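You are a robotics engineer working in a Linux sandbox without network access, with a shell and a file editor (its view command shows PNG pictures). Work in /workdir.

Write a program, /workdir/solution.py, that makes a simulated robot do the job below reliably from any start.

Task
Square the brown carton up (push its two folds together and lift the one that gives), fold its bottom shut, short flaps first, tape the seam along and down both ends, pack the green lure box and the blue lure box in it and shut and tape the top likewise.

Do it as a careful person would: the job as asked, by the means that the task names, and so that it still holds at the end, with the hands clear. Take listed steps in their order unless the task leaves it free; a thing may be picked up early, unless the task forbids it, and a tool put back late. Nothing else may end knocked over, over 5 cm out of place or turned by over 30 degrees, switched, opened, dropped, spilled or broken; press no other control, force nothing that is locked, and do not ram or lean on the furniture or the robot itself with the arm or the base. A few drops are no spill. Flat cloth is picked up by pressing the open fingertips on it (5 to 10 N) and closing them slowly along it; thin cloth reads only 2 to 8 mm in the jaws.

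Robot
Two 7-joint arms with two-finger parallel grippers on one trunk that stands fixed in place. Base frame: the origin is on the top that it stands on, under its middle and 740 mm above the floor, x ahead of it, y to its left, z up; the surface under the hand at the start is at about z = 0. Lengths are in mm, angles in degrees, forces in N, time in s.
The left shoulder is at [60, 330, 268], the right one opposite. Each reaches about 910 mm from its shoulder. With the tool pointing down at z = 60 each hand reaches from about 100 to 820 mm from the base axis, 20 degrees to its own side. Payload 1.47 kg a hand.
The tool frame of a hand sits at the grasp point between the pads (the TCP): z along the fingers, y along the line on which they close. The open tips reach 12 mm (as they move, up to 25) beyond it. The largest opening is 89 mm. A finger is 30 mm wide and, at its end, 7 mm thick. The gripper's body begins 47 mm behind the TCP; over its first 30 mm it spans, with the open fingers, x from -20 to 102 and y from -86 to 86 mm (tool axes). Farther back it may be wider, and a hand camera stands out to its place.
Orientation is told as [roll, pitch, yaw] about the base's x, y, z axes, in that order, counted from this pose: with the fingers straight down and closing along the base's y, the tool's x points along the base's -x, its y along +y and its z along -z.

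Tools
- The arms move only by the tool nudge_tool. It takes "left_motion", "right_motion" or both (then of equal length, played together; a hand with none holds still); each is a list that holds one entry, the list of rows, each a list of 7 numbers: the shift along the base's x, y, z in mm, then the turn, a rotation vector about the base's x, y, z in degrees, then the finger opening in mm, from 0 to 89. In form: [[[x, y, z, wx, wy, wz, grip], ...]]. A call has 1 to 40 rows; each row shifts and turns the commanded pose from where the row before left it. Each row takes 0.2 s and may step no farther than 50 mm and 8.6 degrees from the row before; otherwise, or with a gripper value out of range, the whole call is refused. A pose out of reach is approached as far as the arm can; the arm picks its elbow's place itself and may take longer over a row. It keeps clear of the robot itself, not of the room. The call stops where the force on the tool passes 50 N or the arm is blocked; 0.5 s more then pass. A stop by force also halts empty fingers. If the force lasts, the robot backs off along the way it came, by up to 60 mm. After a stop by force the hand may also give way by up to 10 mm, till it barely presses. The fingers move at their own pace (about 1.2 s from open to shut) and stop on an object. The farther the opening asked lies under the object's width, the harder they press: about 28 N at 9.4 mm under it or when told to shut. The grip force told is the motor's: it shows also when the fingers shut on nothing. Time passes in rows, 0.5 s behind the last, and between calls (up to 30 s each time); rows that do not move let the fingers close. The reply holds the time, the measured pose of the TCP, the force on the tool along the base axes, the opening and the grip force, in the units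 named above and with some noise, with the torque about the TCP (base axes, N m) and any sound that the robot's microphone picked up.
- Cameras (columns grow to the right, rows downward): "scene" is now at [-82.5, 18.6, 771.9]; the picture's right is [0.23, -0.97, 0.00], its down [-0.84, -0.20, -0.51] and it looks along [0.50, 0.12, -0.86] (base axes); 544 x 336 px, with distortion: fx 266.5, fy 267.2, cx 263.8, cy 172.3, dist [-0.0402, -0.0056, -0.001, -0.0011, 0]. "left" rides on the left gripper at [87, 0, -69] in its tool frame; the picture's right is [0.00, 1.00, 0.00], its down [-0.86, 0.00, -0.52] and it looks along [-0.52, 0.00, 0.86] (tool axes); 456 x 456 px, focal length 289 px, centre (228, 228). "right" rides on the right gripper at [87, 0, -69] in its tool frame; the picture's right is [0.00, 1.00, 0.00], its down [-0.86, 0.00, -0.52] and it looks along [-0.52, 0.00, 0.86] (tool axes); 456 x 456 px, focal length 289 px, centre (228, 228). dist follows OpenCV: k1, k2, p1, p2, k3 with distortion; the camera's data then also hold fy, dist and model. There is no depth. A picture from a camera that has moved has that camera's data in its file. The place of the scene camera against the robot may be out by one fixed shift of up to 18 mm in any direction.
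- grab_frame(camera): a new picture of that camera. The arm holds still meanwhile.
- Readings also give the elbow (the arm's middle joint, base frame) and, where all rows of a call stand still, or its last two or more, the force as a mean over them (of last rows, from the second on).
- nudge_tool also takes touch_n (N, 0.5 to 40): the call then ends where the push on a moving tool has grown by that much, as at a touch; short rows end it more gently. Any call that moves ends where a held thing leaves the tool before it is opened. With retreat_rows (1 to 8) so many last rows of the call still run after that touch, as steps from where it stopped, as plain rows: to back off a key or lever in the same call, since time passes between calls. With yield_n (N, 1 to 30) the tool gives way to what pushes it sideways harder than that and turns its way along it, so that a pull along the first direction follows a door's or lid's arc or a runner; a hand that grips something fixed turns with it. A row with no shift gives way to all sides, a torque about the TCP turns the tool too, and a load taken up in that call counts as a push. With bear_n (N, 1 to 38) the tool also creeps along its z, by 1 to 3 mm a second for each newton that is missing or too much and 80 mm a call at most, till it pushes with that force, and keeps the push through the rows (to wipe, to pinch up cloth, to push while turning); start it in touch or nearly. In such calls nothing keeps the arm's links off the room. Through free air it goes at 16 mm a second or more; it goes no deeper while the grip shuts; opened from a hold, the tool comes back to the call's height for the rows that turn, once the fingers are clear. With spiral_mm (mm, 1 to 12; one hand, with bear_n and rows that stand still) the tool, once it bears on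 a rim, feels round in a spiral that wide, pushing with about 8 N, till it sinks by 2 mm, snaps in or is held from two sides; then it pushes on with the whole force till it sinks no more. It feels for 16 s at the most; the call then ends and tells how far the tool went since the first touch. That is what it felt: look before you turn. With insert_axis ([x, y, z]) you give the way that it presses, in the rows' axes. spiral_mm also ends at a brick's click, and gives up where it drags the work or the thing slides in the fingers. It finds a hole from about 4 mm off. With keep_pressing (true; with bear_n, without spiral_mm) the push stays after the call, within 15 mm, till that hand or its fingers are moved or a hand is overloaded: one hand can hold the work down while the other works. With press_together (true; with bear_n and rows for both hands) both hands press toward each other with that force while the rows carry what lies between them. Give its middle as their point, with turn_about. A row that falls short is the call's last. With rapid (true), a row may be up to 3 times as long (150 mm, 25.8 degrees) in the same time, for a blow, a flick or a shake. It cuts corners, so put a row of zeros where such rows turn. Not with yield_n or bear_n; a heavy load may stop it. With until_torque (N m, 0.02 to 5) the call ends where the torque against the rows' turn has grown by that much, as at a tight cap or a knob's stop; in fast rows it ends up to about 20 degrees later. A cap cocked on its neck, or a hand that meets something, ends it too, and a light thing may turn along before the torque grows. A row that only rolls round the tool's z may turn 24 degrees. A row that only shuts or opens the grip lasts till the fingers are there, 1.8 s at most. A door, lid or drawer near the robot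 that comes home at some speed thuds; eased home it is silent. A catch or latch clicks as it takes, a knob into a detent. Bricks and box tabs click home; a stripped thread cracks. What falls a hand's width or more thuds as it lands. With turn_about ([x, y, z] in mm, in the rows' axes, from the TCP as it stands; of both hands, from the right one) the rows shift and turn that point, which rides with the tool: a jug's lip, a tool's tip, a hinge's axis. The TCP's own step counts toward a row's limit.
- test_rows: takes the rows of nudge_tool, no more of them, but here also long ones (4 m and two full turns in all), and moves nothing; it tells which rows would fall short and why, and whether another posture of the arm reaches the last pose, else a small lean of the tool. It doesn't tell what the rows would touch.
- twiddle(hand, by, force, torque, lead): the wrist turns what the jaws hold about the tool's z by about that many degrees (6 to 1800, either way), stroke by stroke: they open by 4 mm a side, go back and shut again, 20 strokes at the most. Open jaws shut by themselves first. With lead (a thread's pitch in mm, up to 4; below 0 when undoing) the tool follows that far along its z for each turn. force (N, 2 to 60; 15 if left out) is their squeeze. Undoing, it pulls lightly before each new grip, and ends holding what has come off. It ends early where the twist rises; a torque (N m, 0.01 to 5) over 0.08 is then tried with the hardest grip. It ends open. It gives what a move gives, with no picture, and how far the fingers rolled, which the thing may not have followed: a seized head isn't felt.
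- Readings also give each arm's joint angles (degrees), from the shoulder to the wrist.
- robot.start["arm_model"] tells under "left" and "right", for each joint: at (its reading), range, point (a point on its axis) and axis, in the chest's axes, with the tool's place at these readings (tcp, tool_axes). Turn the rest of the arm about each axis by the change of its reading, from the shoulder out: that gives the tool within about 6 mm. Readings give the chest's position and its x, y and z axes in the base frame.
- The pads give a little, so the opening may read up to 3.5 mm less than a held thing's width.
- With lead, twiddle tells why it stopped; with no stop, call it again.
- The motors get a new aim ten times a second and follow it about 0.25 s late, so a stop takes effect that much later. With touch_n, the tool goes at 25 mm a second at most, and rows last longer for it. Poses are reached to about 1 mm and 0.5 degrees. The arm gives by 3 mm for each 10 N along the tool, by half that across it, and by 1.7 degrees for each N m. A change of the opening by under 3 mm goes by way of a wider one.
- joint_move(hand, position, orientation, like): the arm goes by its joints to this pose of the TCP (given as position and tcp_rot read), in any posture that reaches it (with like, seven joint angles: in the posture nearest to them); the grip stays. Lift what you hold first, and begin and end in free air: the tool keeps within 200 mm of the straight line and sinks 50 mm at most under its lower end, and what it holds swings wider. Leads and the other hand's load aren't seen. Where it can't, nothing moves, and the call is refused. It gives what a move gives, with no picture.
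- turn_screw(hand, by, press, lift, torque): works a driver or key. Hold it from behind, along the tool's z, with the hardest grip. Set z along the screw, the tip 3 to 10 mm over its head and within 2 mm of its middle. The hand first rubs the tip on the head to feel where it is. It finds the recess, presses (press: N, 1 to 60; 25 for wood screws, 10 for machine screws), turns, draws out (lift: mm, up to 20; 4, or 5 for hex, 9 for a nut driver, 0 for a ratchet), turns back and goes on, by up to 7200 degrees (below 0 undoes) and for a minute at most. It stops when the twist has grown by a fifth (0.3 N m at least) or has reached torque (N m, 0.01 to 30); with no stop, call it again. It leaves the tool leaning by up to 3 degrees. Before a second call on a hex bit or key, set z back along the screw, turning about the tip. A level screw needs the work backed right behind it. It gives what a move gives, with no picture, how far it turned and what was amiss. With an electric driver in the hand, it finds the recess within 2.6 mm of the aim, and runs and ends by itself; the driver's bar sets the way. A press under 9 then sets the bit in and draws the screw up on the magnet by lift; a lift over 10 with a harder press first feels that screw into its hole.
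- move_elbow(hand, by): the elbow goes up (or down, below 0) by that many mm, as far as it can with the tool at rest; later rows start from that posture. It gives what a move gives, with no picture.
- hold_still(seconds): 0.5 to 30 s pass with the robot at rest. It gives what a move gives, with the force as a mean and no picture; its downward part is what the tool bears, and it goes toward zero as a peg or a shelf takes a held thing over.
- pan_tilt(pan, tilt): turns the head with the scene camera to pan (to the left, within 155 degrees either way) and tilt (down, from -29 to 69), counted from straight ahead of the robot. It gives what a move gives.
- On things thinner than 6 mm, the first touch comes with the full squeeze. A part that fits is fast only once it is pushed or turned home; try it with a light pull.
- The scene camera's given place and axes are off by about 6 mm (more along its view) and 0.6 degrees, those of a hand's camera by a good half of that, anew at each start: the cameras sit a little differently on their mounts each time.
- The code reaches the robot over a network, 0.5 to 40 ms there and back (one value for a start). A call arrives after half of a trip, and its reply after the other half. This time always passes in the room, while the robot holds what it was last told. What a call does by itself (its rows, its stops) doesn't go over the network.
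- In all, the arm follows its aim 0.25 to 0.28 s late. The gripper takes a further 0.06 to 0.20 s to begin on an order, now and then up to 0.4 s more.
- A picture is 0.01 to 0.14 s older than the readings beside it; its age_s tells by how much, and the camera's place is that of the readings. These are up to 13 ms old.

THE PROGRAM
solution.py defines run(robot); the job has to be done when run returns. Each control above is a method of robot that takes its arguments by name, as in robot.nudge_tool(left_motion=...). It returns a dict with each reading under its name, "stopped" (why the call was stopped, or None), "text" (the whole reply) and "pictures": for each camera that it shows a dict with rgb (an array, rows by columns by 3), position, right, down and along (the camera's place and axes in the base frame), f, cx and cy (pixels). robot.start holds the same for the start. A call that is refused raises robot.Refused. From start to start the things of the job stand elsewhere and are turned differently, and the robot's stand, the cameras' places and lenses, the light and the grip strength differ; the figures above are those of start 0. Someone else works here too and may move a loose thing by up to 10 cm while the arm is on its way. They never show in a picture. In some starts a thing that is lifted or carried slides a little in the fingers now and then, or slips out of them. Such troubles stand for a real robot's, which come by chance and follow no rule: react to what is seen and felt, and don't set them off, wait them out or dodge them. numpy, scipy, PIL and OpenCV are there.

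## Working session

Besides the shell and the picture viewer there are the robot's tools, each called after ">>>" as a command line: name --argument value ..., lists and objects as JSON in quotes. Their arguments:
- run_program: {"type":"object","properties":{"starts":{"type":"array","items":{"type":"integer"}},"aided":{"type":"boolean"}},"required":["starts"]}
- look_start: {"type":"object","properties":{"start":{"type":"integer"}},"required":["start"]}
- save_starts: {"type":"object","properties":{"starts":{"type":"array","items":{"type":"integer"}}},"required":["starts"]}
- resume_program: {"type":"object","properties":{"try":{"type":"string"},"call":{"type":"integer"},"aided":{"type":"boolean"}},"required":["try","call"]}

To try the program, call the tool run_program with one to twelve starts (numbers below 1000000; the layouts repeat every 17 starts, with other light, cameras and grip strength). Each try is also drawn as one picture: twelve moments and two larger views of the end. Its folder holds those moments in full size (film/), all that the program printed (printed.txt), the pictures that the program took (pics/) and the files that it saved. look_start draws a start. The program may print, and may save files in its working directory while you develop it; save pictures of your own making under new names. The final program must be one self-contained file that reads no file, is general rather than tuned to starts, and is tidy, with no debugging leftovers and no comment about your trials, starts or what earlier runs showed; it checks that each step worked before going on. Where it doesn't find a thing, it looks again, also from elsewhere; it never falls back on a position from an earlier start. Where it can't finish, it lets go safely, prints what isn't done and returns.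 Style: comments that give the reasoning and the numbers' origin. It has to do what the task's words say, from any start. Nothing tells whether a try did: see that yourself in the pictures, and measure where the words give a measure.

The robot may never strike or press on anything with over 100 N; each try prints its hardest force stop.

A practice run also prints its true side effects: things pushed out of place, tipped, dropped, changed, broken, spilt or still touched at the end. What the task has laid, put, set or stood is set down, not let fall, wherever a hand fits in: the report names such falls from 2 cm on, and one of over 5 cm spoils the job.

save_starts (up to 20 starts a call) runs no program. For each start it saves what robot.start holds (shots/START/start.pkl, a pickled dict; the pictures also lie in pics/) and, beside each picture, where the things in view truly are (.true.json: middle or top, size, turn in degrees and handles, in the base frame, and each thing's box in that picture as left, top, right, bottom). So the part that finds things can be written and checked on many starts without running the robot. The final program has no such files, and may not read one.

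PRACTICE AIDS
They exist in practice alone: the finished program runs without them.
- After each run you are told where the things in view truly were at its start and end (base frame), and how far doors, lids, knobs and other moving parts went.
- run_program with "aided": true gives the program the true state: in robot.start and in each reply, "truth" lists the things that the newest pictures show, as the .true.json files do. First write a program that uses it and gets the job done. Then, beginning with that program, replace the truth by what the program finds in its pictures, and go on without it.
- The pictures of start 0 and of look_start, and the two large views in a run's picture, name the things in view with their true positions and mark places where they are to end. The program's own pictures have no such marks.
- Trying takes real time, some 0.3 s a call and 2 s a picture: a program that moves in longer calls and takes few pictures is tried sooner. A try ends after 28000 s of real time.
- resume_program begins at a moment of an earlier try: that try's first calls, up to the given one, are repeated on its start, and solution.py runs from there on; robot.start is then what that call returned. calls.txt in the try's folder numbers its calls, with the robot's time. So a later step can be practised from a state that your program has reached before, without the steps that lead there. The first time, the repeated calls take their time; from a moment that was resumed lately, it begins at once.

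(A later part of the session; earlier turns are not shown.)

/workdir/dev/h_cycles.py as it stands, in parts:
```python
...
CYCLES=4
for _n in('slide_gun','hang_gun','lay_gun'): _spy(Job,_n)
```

```bash
cd /workdir/dev; sed -i "s/for _n in('slide_gun','hang_gun','lay_gun')/for _n in('slide_gun','flip_gun','tip_gun','lay_gun')/" h_cycles.py h_flip.py; ./b 0 5 0 h_cycles.py; cd ..; cat src/c_eyes.py | sed -n 1,290p
```

```text
ok

# ---------------------------------------------------------------------------------------------
# Seeing: each thing is found by fitting its outline to the pixels of its colour
# ---------------------------------------------------------------------------------------------

FREE_BENCH = (-45, -680), (495, 395)      # within these corners only the job's things and two socks lie
USUAL_BENCH = vec(.12, -.17)              # its tint under these lamps
LOOKOUTS = [(LEFT, vec(230, 200, 430)), (LEFT, vec(300, -35, 500)), (RIGHT, vec(250, -250, 430)), (RIGHT, vec(230, -480, 430))]
NOT_CARTON = ('gun', *LURES)              # the roll and the labels look a little like card
NOT_GUN = ('carton', *LURES)
SKEWS = (-45, -25, 0, 25, 45)
BALL = np.array([unit(v) for v in itertools.product((-1, 0, 1), repeat=3) if any(v)]) * 1.05


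def ramp(values, low, high):
    return np.clip((values - low) / (high - low), 0, 1).astype(np.float32)


def ring(middle, radius):
    return middle + radius * np.array([heading(angle) for angle in range(0, 360, 15)])


def sleeve(skew=0., short=0., far=0., near=0., lower=0.):
    """The corners of the carton's walls and flaps about its middle, with the walls upright.

    The upper flaps are folded in by the angles short, far and near, and the lower ones by lower."""
    across = rot(Z, -skew) @ X
    panels = []
    for side in (1, -1):
        for middle, run, crease, angle in ((across * side * SHORT / 2, Y * LONG / 2, LONG_CREASE, far if side > 0 else near),
                                           (Y * side * LONG / 2, across * SHORT / 2, SHORT_CREASE, short)):
            out = unit(np.cross(run, Z))
            out *= np.sign(out @ middle)
            bend = [middle + out * CARD / 2 + Z * crease * up for up in (-1, 1)]
            edge = [at + FLAP * (Z * up * cos(fold) - out * sin(fold)) for at, up, fold in zip(bend, (-1, 1), (lower, angle))]
            for one, other in ((edge[0], bend[0]), bend, (bend[1], edge[1])):
                thick = unit(np.cross(run, other - one)) * CARD / 2
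                panels.append([end + a * run + b * thick for end in (one, other) for a in (-1, 1) for b in (-1, 1)])
    return np.array(panels)


def standing_shape(x, y, yaw, skew, waist, flaps):
    return sleeve(skew, *flaps, 90 * (waist < HALF_OPEN)) @ rot(Z, yaw - 90).T + vec(x, y, waist)


def lying_shape(x, y, yaw, opened):
    """On a long wall, with the left fold at x, y."""
    fold = rot(Z, opened - 90) @ X * -SHORT / 2 + Y * LONG / 2
    across = heading(yaw)
    return (sleeve(90 - opened) - fold) @ np.array([Z, across, np.cross(Z, across)]) + vec(x, y, CARD)


def gun_parts(origin, axes):
    """The gun's hub and handle, which are red, then its roll, its roller and the tape between those."""
    def drum(middle, radius):
        return np.vstack([ring(level(middle, z), radius) for z in (4, ROLL_TOP)])

    parts = [ring(ROLL_AT + Z * ROLL_TOP, HUB_RADIUS), block_corners((HANDLE_AT, np.eye(3), HANDLE_SIZE / 2)),
             drum(ROLL_AT, ROLL_RADIUS), drum(ROLLER_AT, ROLLER_RADIUS), np.vstack([drum(end, 1) for end in TAPE_RUN])]
    return [origin + part @ axes.T for part in parts]


class View:
    """One picture without lens distortion. Its tints are the log ratios of red and blue to green."""

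    def __init__(self, picture):
        rgb = picture['rgb'].astype(np.float32)
        self.position = vec(*picture['position'])
        self.axes = np.array([picture[axis] for axis in ('right', 'down', 'along')], float)
        self.focal = vec(picture['f'], picture.get('fy', picture['f']))
        self.centre = vec(picture['cx'], picture['cy'])
        if 'dist' in picture:
            lens = np.vstack([np.column_stack([np.diag(self.focal), self.centre - .5]), Z])
            rgb = cv2.undistort(rgb, lens, vec(*picture['dist']))
        if rgb.shape[0] > 400:      # a hand's camera is close enough to spare half its pixels
            rgb = cv2.resize(rgb, None, fx=.5, fy=.5, interpolation=cv2.INTER_AREA)
            self.focal, self.centre = self.focal / 2, self.centre / 2
        logs = np.log(rgb + 4)      # the 4 keeps the grain of dark pixels from looking coloured
        self.light, self.tint = logs.mean(axis=2), logs[..., [0, 2]] - logs[..., [1]]
        self.size = np.array(rgb.shape[1::-1])
        self.seen = np.ones_like(self.light)

    def project(self, points):
        local = (points - self.position) @ self.axes.T
        return np.clip(local[..., :2] / np.maximum(local[..., 2:], 10) * self.focal + self.centre, -2000, 2000)

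    def on_plane(self, height):
        """Where each pixel's ray meets a level plane."""
        pixels = np.stack(np.meshgrid(*map(np.arange, self.size)), axis=-1) + .5
        rays = (pixels - self.centre) / self.focal @ self.axes[:2] + self.axes[2]
        return self.position + rays * (height - self.position[2]) / np.minimum(rays[..., 2:], -1e-3)

    def over_bench(self, height=0.):
        places = self.on_plane(height)[..., :2]
        return ((places > FREE_BENCH[0]) & (places < FREE_BENCH[1])).all(axis=-1)

    def sample(self, layer, points):
        """A layer's values at a grid of points."""
        return cv2.remap(layer, (self.project(points) - .5).astype(np.float32), None, cv2.INTER_LINEAR)

    def paint(self, solids, low=(0, 0), high=None, fine=4):
        """How much of each pixel some convex solids cover."""
        size = (self.size if high is None else high) - np.array(low)
        canvas = np.zeros(size[::-1] * fine, np.uint8)
        for solid in solids:
            corners = np.round(((self.project(solid) - low) * fine - .5) * 16).astype(np.int32)
            cv2.fillConvexPoly(canvas, cv2.convexHull(corners), 255, cv2.LINE_8, 4)
        return cv2.resize(canvas, size.tolist(), interpolation=cv2.INTER_AREA).astype(np.float32) / 255

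    def hide(self, solids):
        self.seen *= 1 - self.paint([s for s in solids if ((s - self.position) @ self.axes[2]).max() > 30], fine=1)

    def bench_tint(self):
        """The commonest of the paler colours that lie on the bench."""
        samples = self.tint[self.over_bench() & (self.seen > 0) & (self.light > 3.7)]
        samples = samples[(np.abs(samples - USUAL_BENCH) < .25).all(axis=1)]
        if len(samples) < 500:
            return None
        return np.median(samples[np.abs(samples - np.median(samples, axis=0)).sum(axis=1) < .15], axis=0)

    def sort_colours(self, bench):
        """Against the bench, card reads (0.3, -0.4), the gun (1.1, -0.2), tape (0.5, -1), green
        (-0.4, -0.45) and blue (-0.4, 0.45). Each ramp is centred about half way there."""
        red, blue = np.moveaxis(self.tint - bench, 2, 0)
        # Card in the shade has the tape's tint, but only tape is brighter in red than the bench is.
        glow = self.light + self.tint @ vec(2, -1) / 3 - np.median(self.light[np.hypot(red, blue) < .1].tolist() or 0)
        self.colour = {'card': ramp(np.minimum(2.6 * red, -2 * blue), .2, .6), 'red': ramp(red + blue, .15, .55),
                       'tape': ramp(np.minimum(-blue, 2.5 * red), .5, .75) * ramp(glow, -.1, .15),
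                       'green': ramp(np.minimum(-red, .1 - blue), .04, .24), 'blue': ramp(np.minimum(blue, .05 - red), .08, .28)}

    def agreement(self, solids, marked, known):
        """Overlap over union of some solids and the marked pixels near them, as far as these are known.
        It counts for less if most of their corners are out of sight."""
        painted = self.paint(solids, fine=2)
        near = cv2.dilate(painted, np.ones((15, 15))) * known
        overlap = (np.minimum(painted, marked) * near).sum() / ((np.maximum(painted, marked) * near).sum() + 20)
        return overlap * min(self.sample(self.seen, np.vstack(solids)[None]).mean() / .5, 1)

    def fit(self, shape, start, spread, marked, known, blurs=(6, 3, 1.2)):
        return fit_views([(self, shape, marked, known)], start, spread, blurs)

    def search(self, shape, guesses, spread, marked, known, blob, tries=2):
        """Shift each guess (x, y, ...) onto a blob, and fit the likeliest. Tells the agreement and the values."""
        places = self.on_plane(np.vstack(shape(*guesses[0]))[:, 2].mean())[..., :2].reshape(-1, 2)

        def centred(guess):
            guess = vec(*guess)
            guess[:2] += np.average(places, 0, blob.ravel()) - np.vstack(shape(*guess)).mean(axis=0)[:2]
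            painted = self.paint(shape(*guess), fine=1) * self.seen + 1e-9
            guess[:2] += np.clip(np.average(places, 0, blob.ravel()) - np.average(places, 0, painted.ravel()), -60, 60)
            return guess

        guesses = sorted(map(centred, guesses), key=lambda guess: -self.agreement(shape(*guess), marked, known))
        fits = [self.fit(shape, guess, spread, marked, known) for guess in guesses[:tries]]
        return max(((self.agreement(shape(*values), marked, known), values) for values in fits), key=lambda pair: pair[0])

    def largest(self, marked, height, joined=1):
        """The largest patch of marked pixels over the free bench, and its area in square mm at that height."""
        patches = (marked * self.seen > .5) & self.over_bench(height)
        count, labels = cv2.connectedComponents(cv2.dilate(patches.astype(np.uint8), np.ones((joined, joined))))
        depth = (self.on_plane(height) - self.position) @ self.axes[2]
        areas = np.bincount(labels[patches], depth[patches] ** 3, count) / self.focal.prod() / (self.position[2] - height)
        return (patches & (labels == areas.argmax())).astype(np.float32), areas.max()

    # ----- the things -----

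    def card(self):
        """Beyond the free bench, the floor and the leaflet's drawings look like card and tell nothing."""
        # Mixed pixels lean to the brighter bench, which moves an outline in by half a pixel.
        marked = (self.colour['card'] + cv2.dilate(self.colour['card'], cv2.getStructuringElement(cv2.MORPH_CROSS, (3, 3)))) / 2
        return marked, self.seen * np.where(self.over_bench(), 1, 1 - marked).astype(np.float32)

    def find_lying(self, guesses):
        """guesses are pairs of a yaw and an angle of opening."""
        marked, known = self.card()
        blob, area = self.largest(marked * known, 10)
        if area < 20000:
            return 0, None, None, None
        flat = max(opened for _, opened in guesses) < 10
        score, (x, y, yaw, opened) = self.search(lying_shape, [(0, 0, *guess) for guess in guesses],
                                                 (200, 200, 50, .1 if flat else 30), marked, known, blob, 3)
        fold, across = vec(x, y, 0), heading(yaw)
        if flat and self.slit(fold, across) < self.slit(fold - across * FLAT, -across):
            fold, across = fold - across * FLAT, -across
        return score, fold, across, opened

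    def slit(self, fold, across):
        """How dark a line shows between the flaps, a short wall's length from a fold."""
        lengthwise = np.outer(np.r_[-110:-49:5, 50:111:5], np.cross(across, Z))
        points = fold + Z * 13 - np.outer(SHORT + np.arange(-21, 22, 1.5), across)[:, None] + lengthwise
        weights = self.sample(self.seen, points).min(axis=0)
        profile = self.sample(self.light, points) @ weights / (weights.sum() + 3)
        return ((profile[:-8] + profile[8:]) / 2 - profile[4:-4]).max()

    def find_standing(self, waist, stages, skews=(0,)):
        """The carton with its upper flaps at the likeliest of some stages. A later stage must agree clearly
        better, for card that it leaves unexplained costs nothing where the leaflet lies behind it."""
        marked, known = self.card()
        blob, area = self.largest(marked * known, 0)
        guesses = [(0, 0, yaw, skew) for yaw in range(15, 181, 15) for skew in skews]
        best = 0, None
        for flaps in stages if area > 15000 else ():
            score, (x, y, yaw, skew) = self.search(lambda *values: standing_shape(*values, waist, flaps), guesses,
                                                   (200, 200, 50, 20 if len(skews) > 1 else 1.5), marked, known, blob)
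            if score > best[0] + .04:
                best = score, Carton(vec(x, y, 0), heading(yaw % 180), waist, skew, flaps)
        return best

    def lure_near(self, place, yaws, reach):
        """Glare washes a lure box's colour out, so it is found by the straight edges of its top.

        reach is how far off the place it may lie, along and across itself. Tells the share of
        its rim that shows an edge, its middle and its direction."""
        length, width = (LURE_BOX[:2] / 4).astype(int) * 2      # in cells of 2 mm
        u, v = np.meshgrid(*[2. * np.arange(-half, half + 1) for half in (vec(length, width) + reach) // 2])
        best = []
        for yaw in yaws:
            axes = gun_axes(heading(yaw))
            grid = place + Z * LURE_BOX[2] / 2 + u[..., None] * axes[:, 0] + v[..., None] * axes[:, 1]
            light, seen = self.sample(self.light, grid), self.sample(self.seen, grid)
            shares = []
            for way, window in ((0, (length - 4, 1)), (1, (1, width - 4))):
                # The label's edge lies 2 cells within the box's, and may stand in for it.
                slope = np.abs(np.gradient(cv2.blur(light, (9, 1) if way == 0 else (1, 9)), axis=way))
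                edge = cv2.GaussianBlur(ramp(slope, .015, .09) * seen + .3 * (1 - seen), (0, 0), 1)
                edge, apart = cv2.blur(edge, window) + 1e-3, (width, length)[way] // 2
                shares.append(np.sqrt(np.roll(edge, apart, way) * np.roll(edge, -apart, way)))
            share = (.65 * shares[0] + .35 * shares[1])[width // 2:-width // 2, length // 2:-length // 2]
            row, column = np.unravel_index(share.argmax(), share.shape)
            best.append((share.max(), level(grid[row + width // 2, column + length // 2], place[2]), axes[:, 0]))
        return max(best, key=lambda found: found[0])

    def find_lure(self, name):
        blob, area = self.largest(self.colour[name], LURE_BOX[2], 3)
        if area < 500:
            return 0, None, None
        seed = np.average(self.on_plane(LURE_BOX[2]).reshape(-1, 3), 0, blob.ravel())
        _, middle, along = self.lure_near(level(seed, LURE_BOX[2] / 2), range(0, 180, 5), (66, 20))
        return self.lure_near(middle, yaw_of(along) + np.arange(-4, 5), (8, 8))

    def find_gun(self):
        """The hub is a round red patch; the handle may point any way from there."""
        def shape(x, y, yaw):
            axes = gun_axes(heading(yaw))
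            return gun_parts(vec(x, y, 0) - axes @ ROLL_AT, axes)[:2]

        self.hide(map(block_corners, SOCKS))        # they are as red as the gun
        marked, places = self.colour['red'], self.on_plane(ROLL_TOP)
        depth = cv2.distanceTransform(((marked * self.seen > .5) & self.over_bench(ROLL_TOP)).astype(np.uint8), cv2.DIST_L2, 5)
        radius = depth * ((places - self.position) @ self.axes[2]) / self.focal[0]
        hubs = (depth == cv2.dilate(depth, np.ones((9, 9)))) & (radius > HUB_RADIUS / 2) & (places[..., 1] < -100)
        count, _, _, pixels = cv2.connectedComponentsWithStats(cv2.dilate(hubs.astype(np.uint8), np.ones((5, 5))))
        best = 0, None, None
        for column, row in pixels[1:].round().astype(int):
            x, y, _ = places[row, column]
            yaw = max(range(0, 360, 4), key=lambda yaw: self.agreement(shape(x, y, yaw)[1:], marked, self.seen))
            x, y, yaw = self.fit(shape, (x, y, yaw), (50, 50, 30), marked, self.seen, (3, 1.2))
            hub, handle = shape(x, y, yaw)      # a little of the handle must show, or its direction is a guess
            score = min(self.agreement([hub, handle], marked, self.seen), 5 * self.agreement([handle], marked, self.seen))
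            if score > best[0]:
                best = score, vec(x, y, 0) - gun_axes(heading(yaw)) @ ROLL_AT, heading(yaw)
        return best


def fit_views(sights, start, spread, blurs):
    """The values for which shape(*values) best covers the marked pixels in some sights (view, shape, marked,
    known), by Gauss-Newton from coarse to fine. spread tells how far each value may lie from its start."""
    def outlines(values):
        return [view.project(np.vstack(shape(*values))) for view, shape, *_ in sights]

    def miss(values):
        misses = []
        for (view, shape, marked, known), (low, high) in zip(sights, corners):
            window = np.s_[low[1]:high[1], low[0]:high[0]]
            painted = view.paint(shape(*values), low, high, 4 if blur < 2 else 2)
            misses.append(cv2.GaussianBlur((painted - marked[window]) * known[window], (0, 0), blur).ravel())
        return np.concatenate(misses).astype(float)

    start, spread = vec(*start), vec(*spread)
    values = start.copy()
    for blur in blurs:
        corners = []
        for (view, *_), outline in zip(sights, outlines(values)):
            low = np.clip(outline.min(axis=0) - 4 * blur - 4, 0, view.size - 2).astype(int)
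            corners.append((low, np.clip(outline.max(axis=0) + 4 * blur + 4, low + 2, view.size).astype(int)))
        # Each value is tried by as much as shifts the outline by half the blur.
        moved = [np.abs(np.vstack(outlines(values + .1 * d)) - np.vstack(outlines(values))).max() for d in np.eye(len(values))]
        steps = np.minimum(.05 * blur / (vec(*moved) + 1e-9), spread)
        trust = .5 / blur / spread ** 2        # an edge's place is good to about 0.15 pixels
        for turn in range(8):
```

```bash
cd /workdir; cat src/c_eyes.py | sed -n 290,550p
```

```text
        for turn in range(8):
            if turn % 4 == 0:
                slopes = np.column_stack([miss(values + d) - miss(values - d) for d in np.diag(steps)]) / (2 * steps)
            change = np.linalg.solve(slopes.T @ slopes + np.diag(trust), slopes.T @ miss(values) + trust * (values - start))
            change /= max(np.abs(change / steps).max() / 4, 1)
            values -= change
            if np.abs(change / steps).max() < .1:
                break
    return values


def find_fallen_gun(views):
    """The gun in any attitude, from several views. Tells their agreement, its origin and its axes."""
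    body = np.vstack([*gun_parts(0, np.eye(3)), GUN_PLATE])

    def pose(x, y, *angles):
        """With the handle's middle over x, y and its lowest point on the bench."""
        axes = gun_attitude(*angles)
        return level(vec(x, y, 0) - axes @ HANDLE_AT, -(body @ axes[2]).min()), axes

    def share(points, layers):
        """How much of each row of points is marked, in the views that see it."""
        marked, seen = (sum(view.sample(layer * view.seen, points).mean(axis=-1) for view, layer in zip(views, each))
                        for each in (layers, [1] * len(views)))
        return marked / (seen + .5)

    def fitted(guess):
        def shape(*values):
            return gun_parts(*pose(*values))

        def plate(view, values):
            """Seen from below, the steel plate hides most of the gun, and is as grey as the bench."""
            origin, axes = pose(*values)
            return view.paint([origin + GUN_PLATE @ axes.T] if (view.position - origin) @ axes[:, 2] < 0 else [])

        play = 10 if guess[3:] in LEANING else .02
        values = fit_views([(view, shape, layer, view.seen * (1 - plate(view, guess))) for view, layer in zip(views, warm)],
                           guess, (30, 30, 20, play, play), (3, 1.2))
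        overlap, union = 0, 300
        for view, layer in zip(views, warm):
            painted = view.paint(shape(*values))
            near, painted = cv2.dilate(painted, np.ones((15, 15))) * view.seen, painted * (1 - plate(view, values))
            overlap, union = overlap + (np.minimum(painted, layer) * near).sum(), union + (np.maximum(painted, layer) * near).sum()
        return overlap / union - play / 200, values      # a freer fit must agree better

    for view in views:
        view.hide(map(block_corners, SOCKS))
    red = [view.colour['red'] for view in views]
    warm = [np.maximum(view.colour['red'], view.colour['card']) * view.over_bench(30) for view in views]
    # Any red pixel may be the handle's middle. Then the handle is red all along, and the roll lies at its end.
    handle = np.outer(np.linspace(-60, 45, 12), X)
    roll = np.vstack([ring(ROLL_AT + Z * z, ROLL_RADIUS - 8)[::2] for z in (8, ROLL_TOP - 4)] + [ROLLER_AT] * 6) - HANDLE_AT
    found = []
    for resting in RESTING + LEANING:
        origin, axes = pose(0, 0, 0, *resting)
        height = (origin + axes @ HANDLE_AT)[2]
        places = np.vstack([view.on_plane(height)[(layer * view.seen > .5) & view.over_bench(height)] for view, layer in zip(views, red)])
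        places = np.unique(places // 8, axis=0) * vec(8, 8, 0) + vec(4, 4, height)
        guesses = []
        for yaw in range(0, 360, 10) if len(places) else ():
            axes = gun_attitude(yaw, *resting)
            merit = share(places[:, None] + handle @ axes.T, red) * share(places[:, None] + roll @ axes.T, warm)
            guesses.append((merit.max(), (*places[merit.argmax(), :2], yaw, *resting)))
        found += [fitted(max(guesses)[1])] if guesses else []
    score, values = max(found, key=lambda pair: pair[0], default=(0, np.zeros(5)))
    return (score, *pose(*values))


def finger_solids(opening):
    """The fingers and their links in the tool's axes, a little too large."""
    return [block_corners(block_between((-x, opening / 2 + inner, low), (x, opening / 2 + outer, tip_length(opening) + high))) * vec(1, side, 1)
            for side in (1, -1) for x, inner, outer, low, high in ((17, -1, 12, -40, 2), (20, 0, 24, -70, -18), (21, 0, 42, -70, -45))]


class Eyes:
    """Takes pictures, finds the things in them, and keeps the rig's map of the things up to date."""

    def __init__(self, rig):
        self.rig = rig
        self.bench = {}                                   # its tint in each camera
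        self.correction = np.zeros(3), np.eye(3)          # of the head camera's place and axes
        self.held_offset = np.zeros(3)                    # the right camera's error at the held gun

    def picture(self, camera='scene', ignoring=(), arms=True):
        """A view in which the robot and some of the things count as unseen."""
        rig = self.rig
        if camera in HANDS and rig.width(camera) < 1.5:      # shut fingers would hide the middle of the view
            rig.set_grip(**{camera: 60})
        view = View(rig.call('grab_frame', camera=camera)['pictures'][camera])
        if camera == 'scene':
            view.position, view.axes = view.position + self.correction[0], view.axes @ self.correction[1].T
        else:
            view.seen[-24:] = 0     # the gripper's housing
        for hand in HANDS:
            tcp, axes = rig.measured(hand)
            view.hide([tcp + solid @ axes.T for solid in finger_solids(rig.width(hand))])
            if arms:
                middles, radii = rig.arm[hand].balls(rig.posture(hand)[None], rig.load[hand])
                count = len(ARM_BALLS) if hand == camera else len(radii)
                view.hide([middle + BALL * radius for middle, radius in zip(middles[0, :count], radii)])
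                view.hide([np.vstack([ring(level(rig.arm[hand].base, z), radius) for z, radius in ((0, 66), (250, 52))])])
        if arms:
            view.hide([block_corners(block_between((-100, -30, 0), (x, 30, z))) for x, z in ((15, 130), (-40, 500))])     # the mast
        view.hide([block_corners((*rig.things[name][:2], rig.things[name][2] + 3)) for name in ignoring if name in rig.things])
        if self.bench.get(camera) is None:
            self.bench[camera] = view.bench_tint()
        view.sort_colours(USUAL_BENCH if self.bench[camera] is None else self.bench[camera])
        return view

    def from_above(self, hand, place, side=X, ignoring=()):
        self.rig.travel(hand, [looking_down(place, side)])
        return self.picture(hand, ignoring)

    def seek(self, name, find, least, camera='scene', ignoring=()):
        """What find tells of a thing, once it scores high enough: first in the camera that usually
        sees it, then from above with each empty hand, beginning where it was last."""
        rig = self.rig
        score, *found = find(self.picture(camera, ignoring))
        last = rig.things[name][0] if name in rig.things else WORK_PLACE
        for hand, place in sorted(LOOKOUTS, key=lambda lookout: np.linalg.norm(level(lookout[1] - last))):
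            if score < least and not rig.holds(hand):
                score, *found = find(self.from_above(hand, place, X, ignoring))
                rig.rest(hand)
        if score < least:
            raise Trouble(f'the {name} is not to be seen as it should be')
        return found

    def lying(self, opened=False):
        """The lying carton's left fold, the way to that from its other fold, and how far it has opened."""
        if opened:      # then it looks alike from both ends, but it cannot have turned far
            guesses = [(yaw, angle) for yaw in range(45, 136, 15) for angle in (10, 40, 70)]
        else:
            guesses = [(yaw, 2) for yaw in range(0, 180, 15)]
        fold, across, angle = self.seek('carton', lambda view: view.find_lying(guesses), .8, ignoring=NOT_CARTON)
        middle, axes, half = flat_block(fold, across)
        rise = Z * SHORT / 2 * sin(max(angle - 2, 0))
        self.rig.things['carton'] = middle + rise, axes, half + rise
        return fold, across, angle

    def standing(self, waist, *stages, skews=(0,)):
        carton, = self.seek('carton', lambda view: view.find_standing(waist, stages, skews), .8, ignoring=NOT_CARTON)
        self.rig.things['carton'] = carton.block()
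        return carton

    def stands(self):
        """Whether the open carton looks more like standing than like lying."""
        view = self.picture(ignoring=NOT_CARTON)
        return (view.find_standing(HALF_OPEN, [OPEN], SKEWS)[0]
                > view.find_lying([(yaw, angle) for yaw in range(15, 181, 15) for angle in (40, 70)])[0])

    def taped(self, carton):
        """For each cm along the seam, from right to left, whether tape lies on both its sides."""
        view = self.picture()
        points = np.array([[carton.at(ahead, along, carton.top) for along in range(-100, 101, 10)] for ahead in (-8, 8)])
        return view.sample(view.colour['tape'], points).min(axis=0) > .5

    def wall_up(self, carton):
        """Whether a plain wall faces up: that is evenly lit, while the inside is only half as bright as the rim."""
        view = self.picture()
        points = np.array([[carton.at(ahead, along, carton.top) for along in range(-80, 81, 10)] for ahead in range(-60, 61, 10)])
        return np.ptp(np.median(view.sample(view.light, points), axis=1)) < .35

    def lure(self, name):
        middle, along = self.seek(name, lambda view: view.find_lure(name), .55)
        self.rig.things[name] = lure_block(middle, along)
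        return middle, along

    def lure_below(self, hand, block):
        """A lure box's middle and direction, if a hand's camera sees it near where it is expected."""
        middle, axes, _ = block
        score, middle, along = self.picture(hand).lure_near(middle, yaw_of(axes[:, 0]) + np.arange(-14, 15, 2), (36, 24))
        return (middle, along) if score > .55 else None

    def holds_lure(self, carton, name):
        """Whether a lure box shows inside the open carton, to the head camera or from above."""
        inside = block_corners((carton.at(0, 0, carton.top / 2), carton.block()[1], vec(SHORT, LONG, carton.top) / 2 - 8))

        def shows(view):
            area = (view.paint([inside]) * view.colour[name] * view.seen).sum()
            return area * np.linalg.norm(view.position - carton.middle) ** 2 / view.focal.prod() > 500

        if shows(self.picture()):
            return True
        view = self.from_above(LEFT, carton.at(0, 0, 400))
        self.rig.rest(LEFT)
        return shows(view)

    def gun(self, search=True):
        if search:
            origin, forward = self.seek('gun', View.find_gun, .65, RIGHT)
        else:
            score, origin, forward = self.picture(RIGHT).find_gun()
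            if score < .65:
                raise Trouble('the tape gun is not where it was')
        self.note_gun(origin, gun_axes(forward))
        return origin, forward

    def note_gun(self, origin, axes):
        self.rig.things['gun'] = origin + axes @ Z * ROLL_TOP / 2, axes, vec(154, 63, ROLL_TOP / 2 + 2)

    def all_round(self):
        """Views of the whole bench in which only the gun is left to be seen."""
        views = [self.picture(ignoring=NOT_GUN)]
        for hand, place in LOOKOUTS:
            views.append(self.from_above(hand, place, X, NOT_GUN))
            self.rig.rest(hand)
        return views

    def fallen_gun(self, views):
        score, origin, axes = find_fallen_gun(views)
        if score < .5:
            raise Trouble('the tape gun is not to be seen on the bench')
        self.note_gun(origin, axes)
        return origin, axes

    def held_gun(self, on_bench=False):
        """How the gun lies in the right hand, from its hub: the fingers' slant and their place on it. While
        it is still on the bench this is known, and the picture tells the camera's own error instead."""
        view, (tcp, tool) = self.picture(RIGHT, arms=False), self.rig.measured(RIGHT)
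        marked = view.colour['red']

        def hub(slant, slid, offset):
            origin, axes = gun_in_hand(slant, GUN_GRASP + X * slid)
            return gun_parts(tcp + tool @ (origin + offset), tool @ axes)[:1]

        if on_bench:
            self.held_offset = view.fit(lambda *offset: hub(GUN_SLANT, 0, offset), (0, 0, 0), (8, 8, 8), marked, view.seen)
        slant, slid = view.fit(lambda *values: hub(*values, self.held_offset), (GUN_SLANT, 0), (6, 6), marked, view.seen)
        if view.agreement(hub(slant, slid, self.held_offset), marked, view.seen) < .75:
            raise Trouble('the tape gun does not sit in the fingers as it should')
        return slant, GUN_GRASP + X * slid

    def calibrate(self, place, sides):
        """The head camera's place is only known to 20 mm. Correct it so that it sees the flat carton
        where the left hand's camera does, from a place above and on some sides of the fingers."""
        roughly = self.lying()[1]
        guesses = [(yaw_of(roughly) + turn, 2) for turn in (-15, 0, 15)]
        found = [self.from_above(LEFT, place, side, NOT_CARTON).find_lying(guesses) for side in sides]
        self.rig.rest(LEFT)
        if min(score for score, *_ in found) < .8:
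            raise Trouble('the left camera does not see the flat carton')
        middle = np.mean([fold - across * FLAT / 2 for _, fold, across, _ in found], axis=0)
        across = unit(sum(across * np.sign(across @ roughly) for _, _, across, _ in found))
        self.correction = np.zeros(3), np.eye(3)
        view = self.picture(ignoring=NOT_CARTON)
        score, seen_fold, seen_across, _ = view.find_lying(guesses)
        if score < .8 or np.linalg.norm(seen_fold - seen_across * FLAT / 2 - middle) > 50:
            raise Trouble('the cameras disagree about the flat carton')
        solids = lying_shape(*(middle + across * FLAT / 2)[:2], yaw_of(across), 2) - middle

        def correction(values):
            return values[:2] @ view.axes[:2], Rotation.from_rotvec(values[2:5], degrees=True).as_matrix()

        def shape(*values):
            shift, turn = correction(values)
            return view.position + (middle + solids * (1 + values[5]) - view.position - shift) @ turn

        # The spreads are the stated errors of the camera's place and axes. The outline's size is left
        # free, for it tells more about the picture's blur than about the camera's distance.
        self.correction = correction(view.fit(shape, np.zeros(6), (10, 10, .6, .6, .6, .03), *view.card()))
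```

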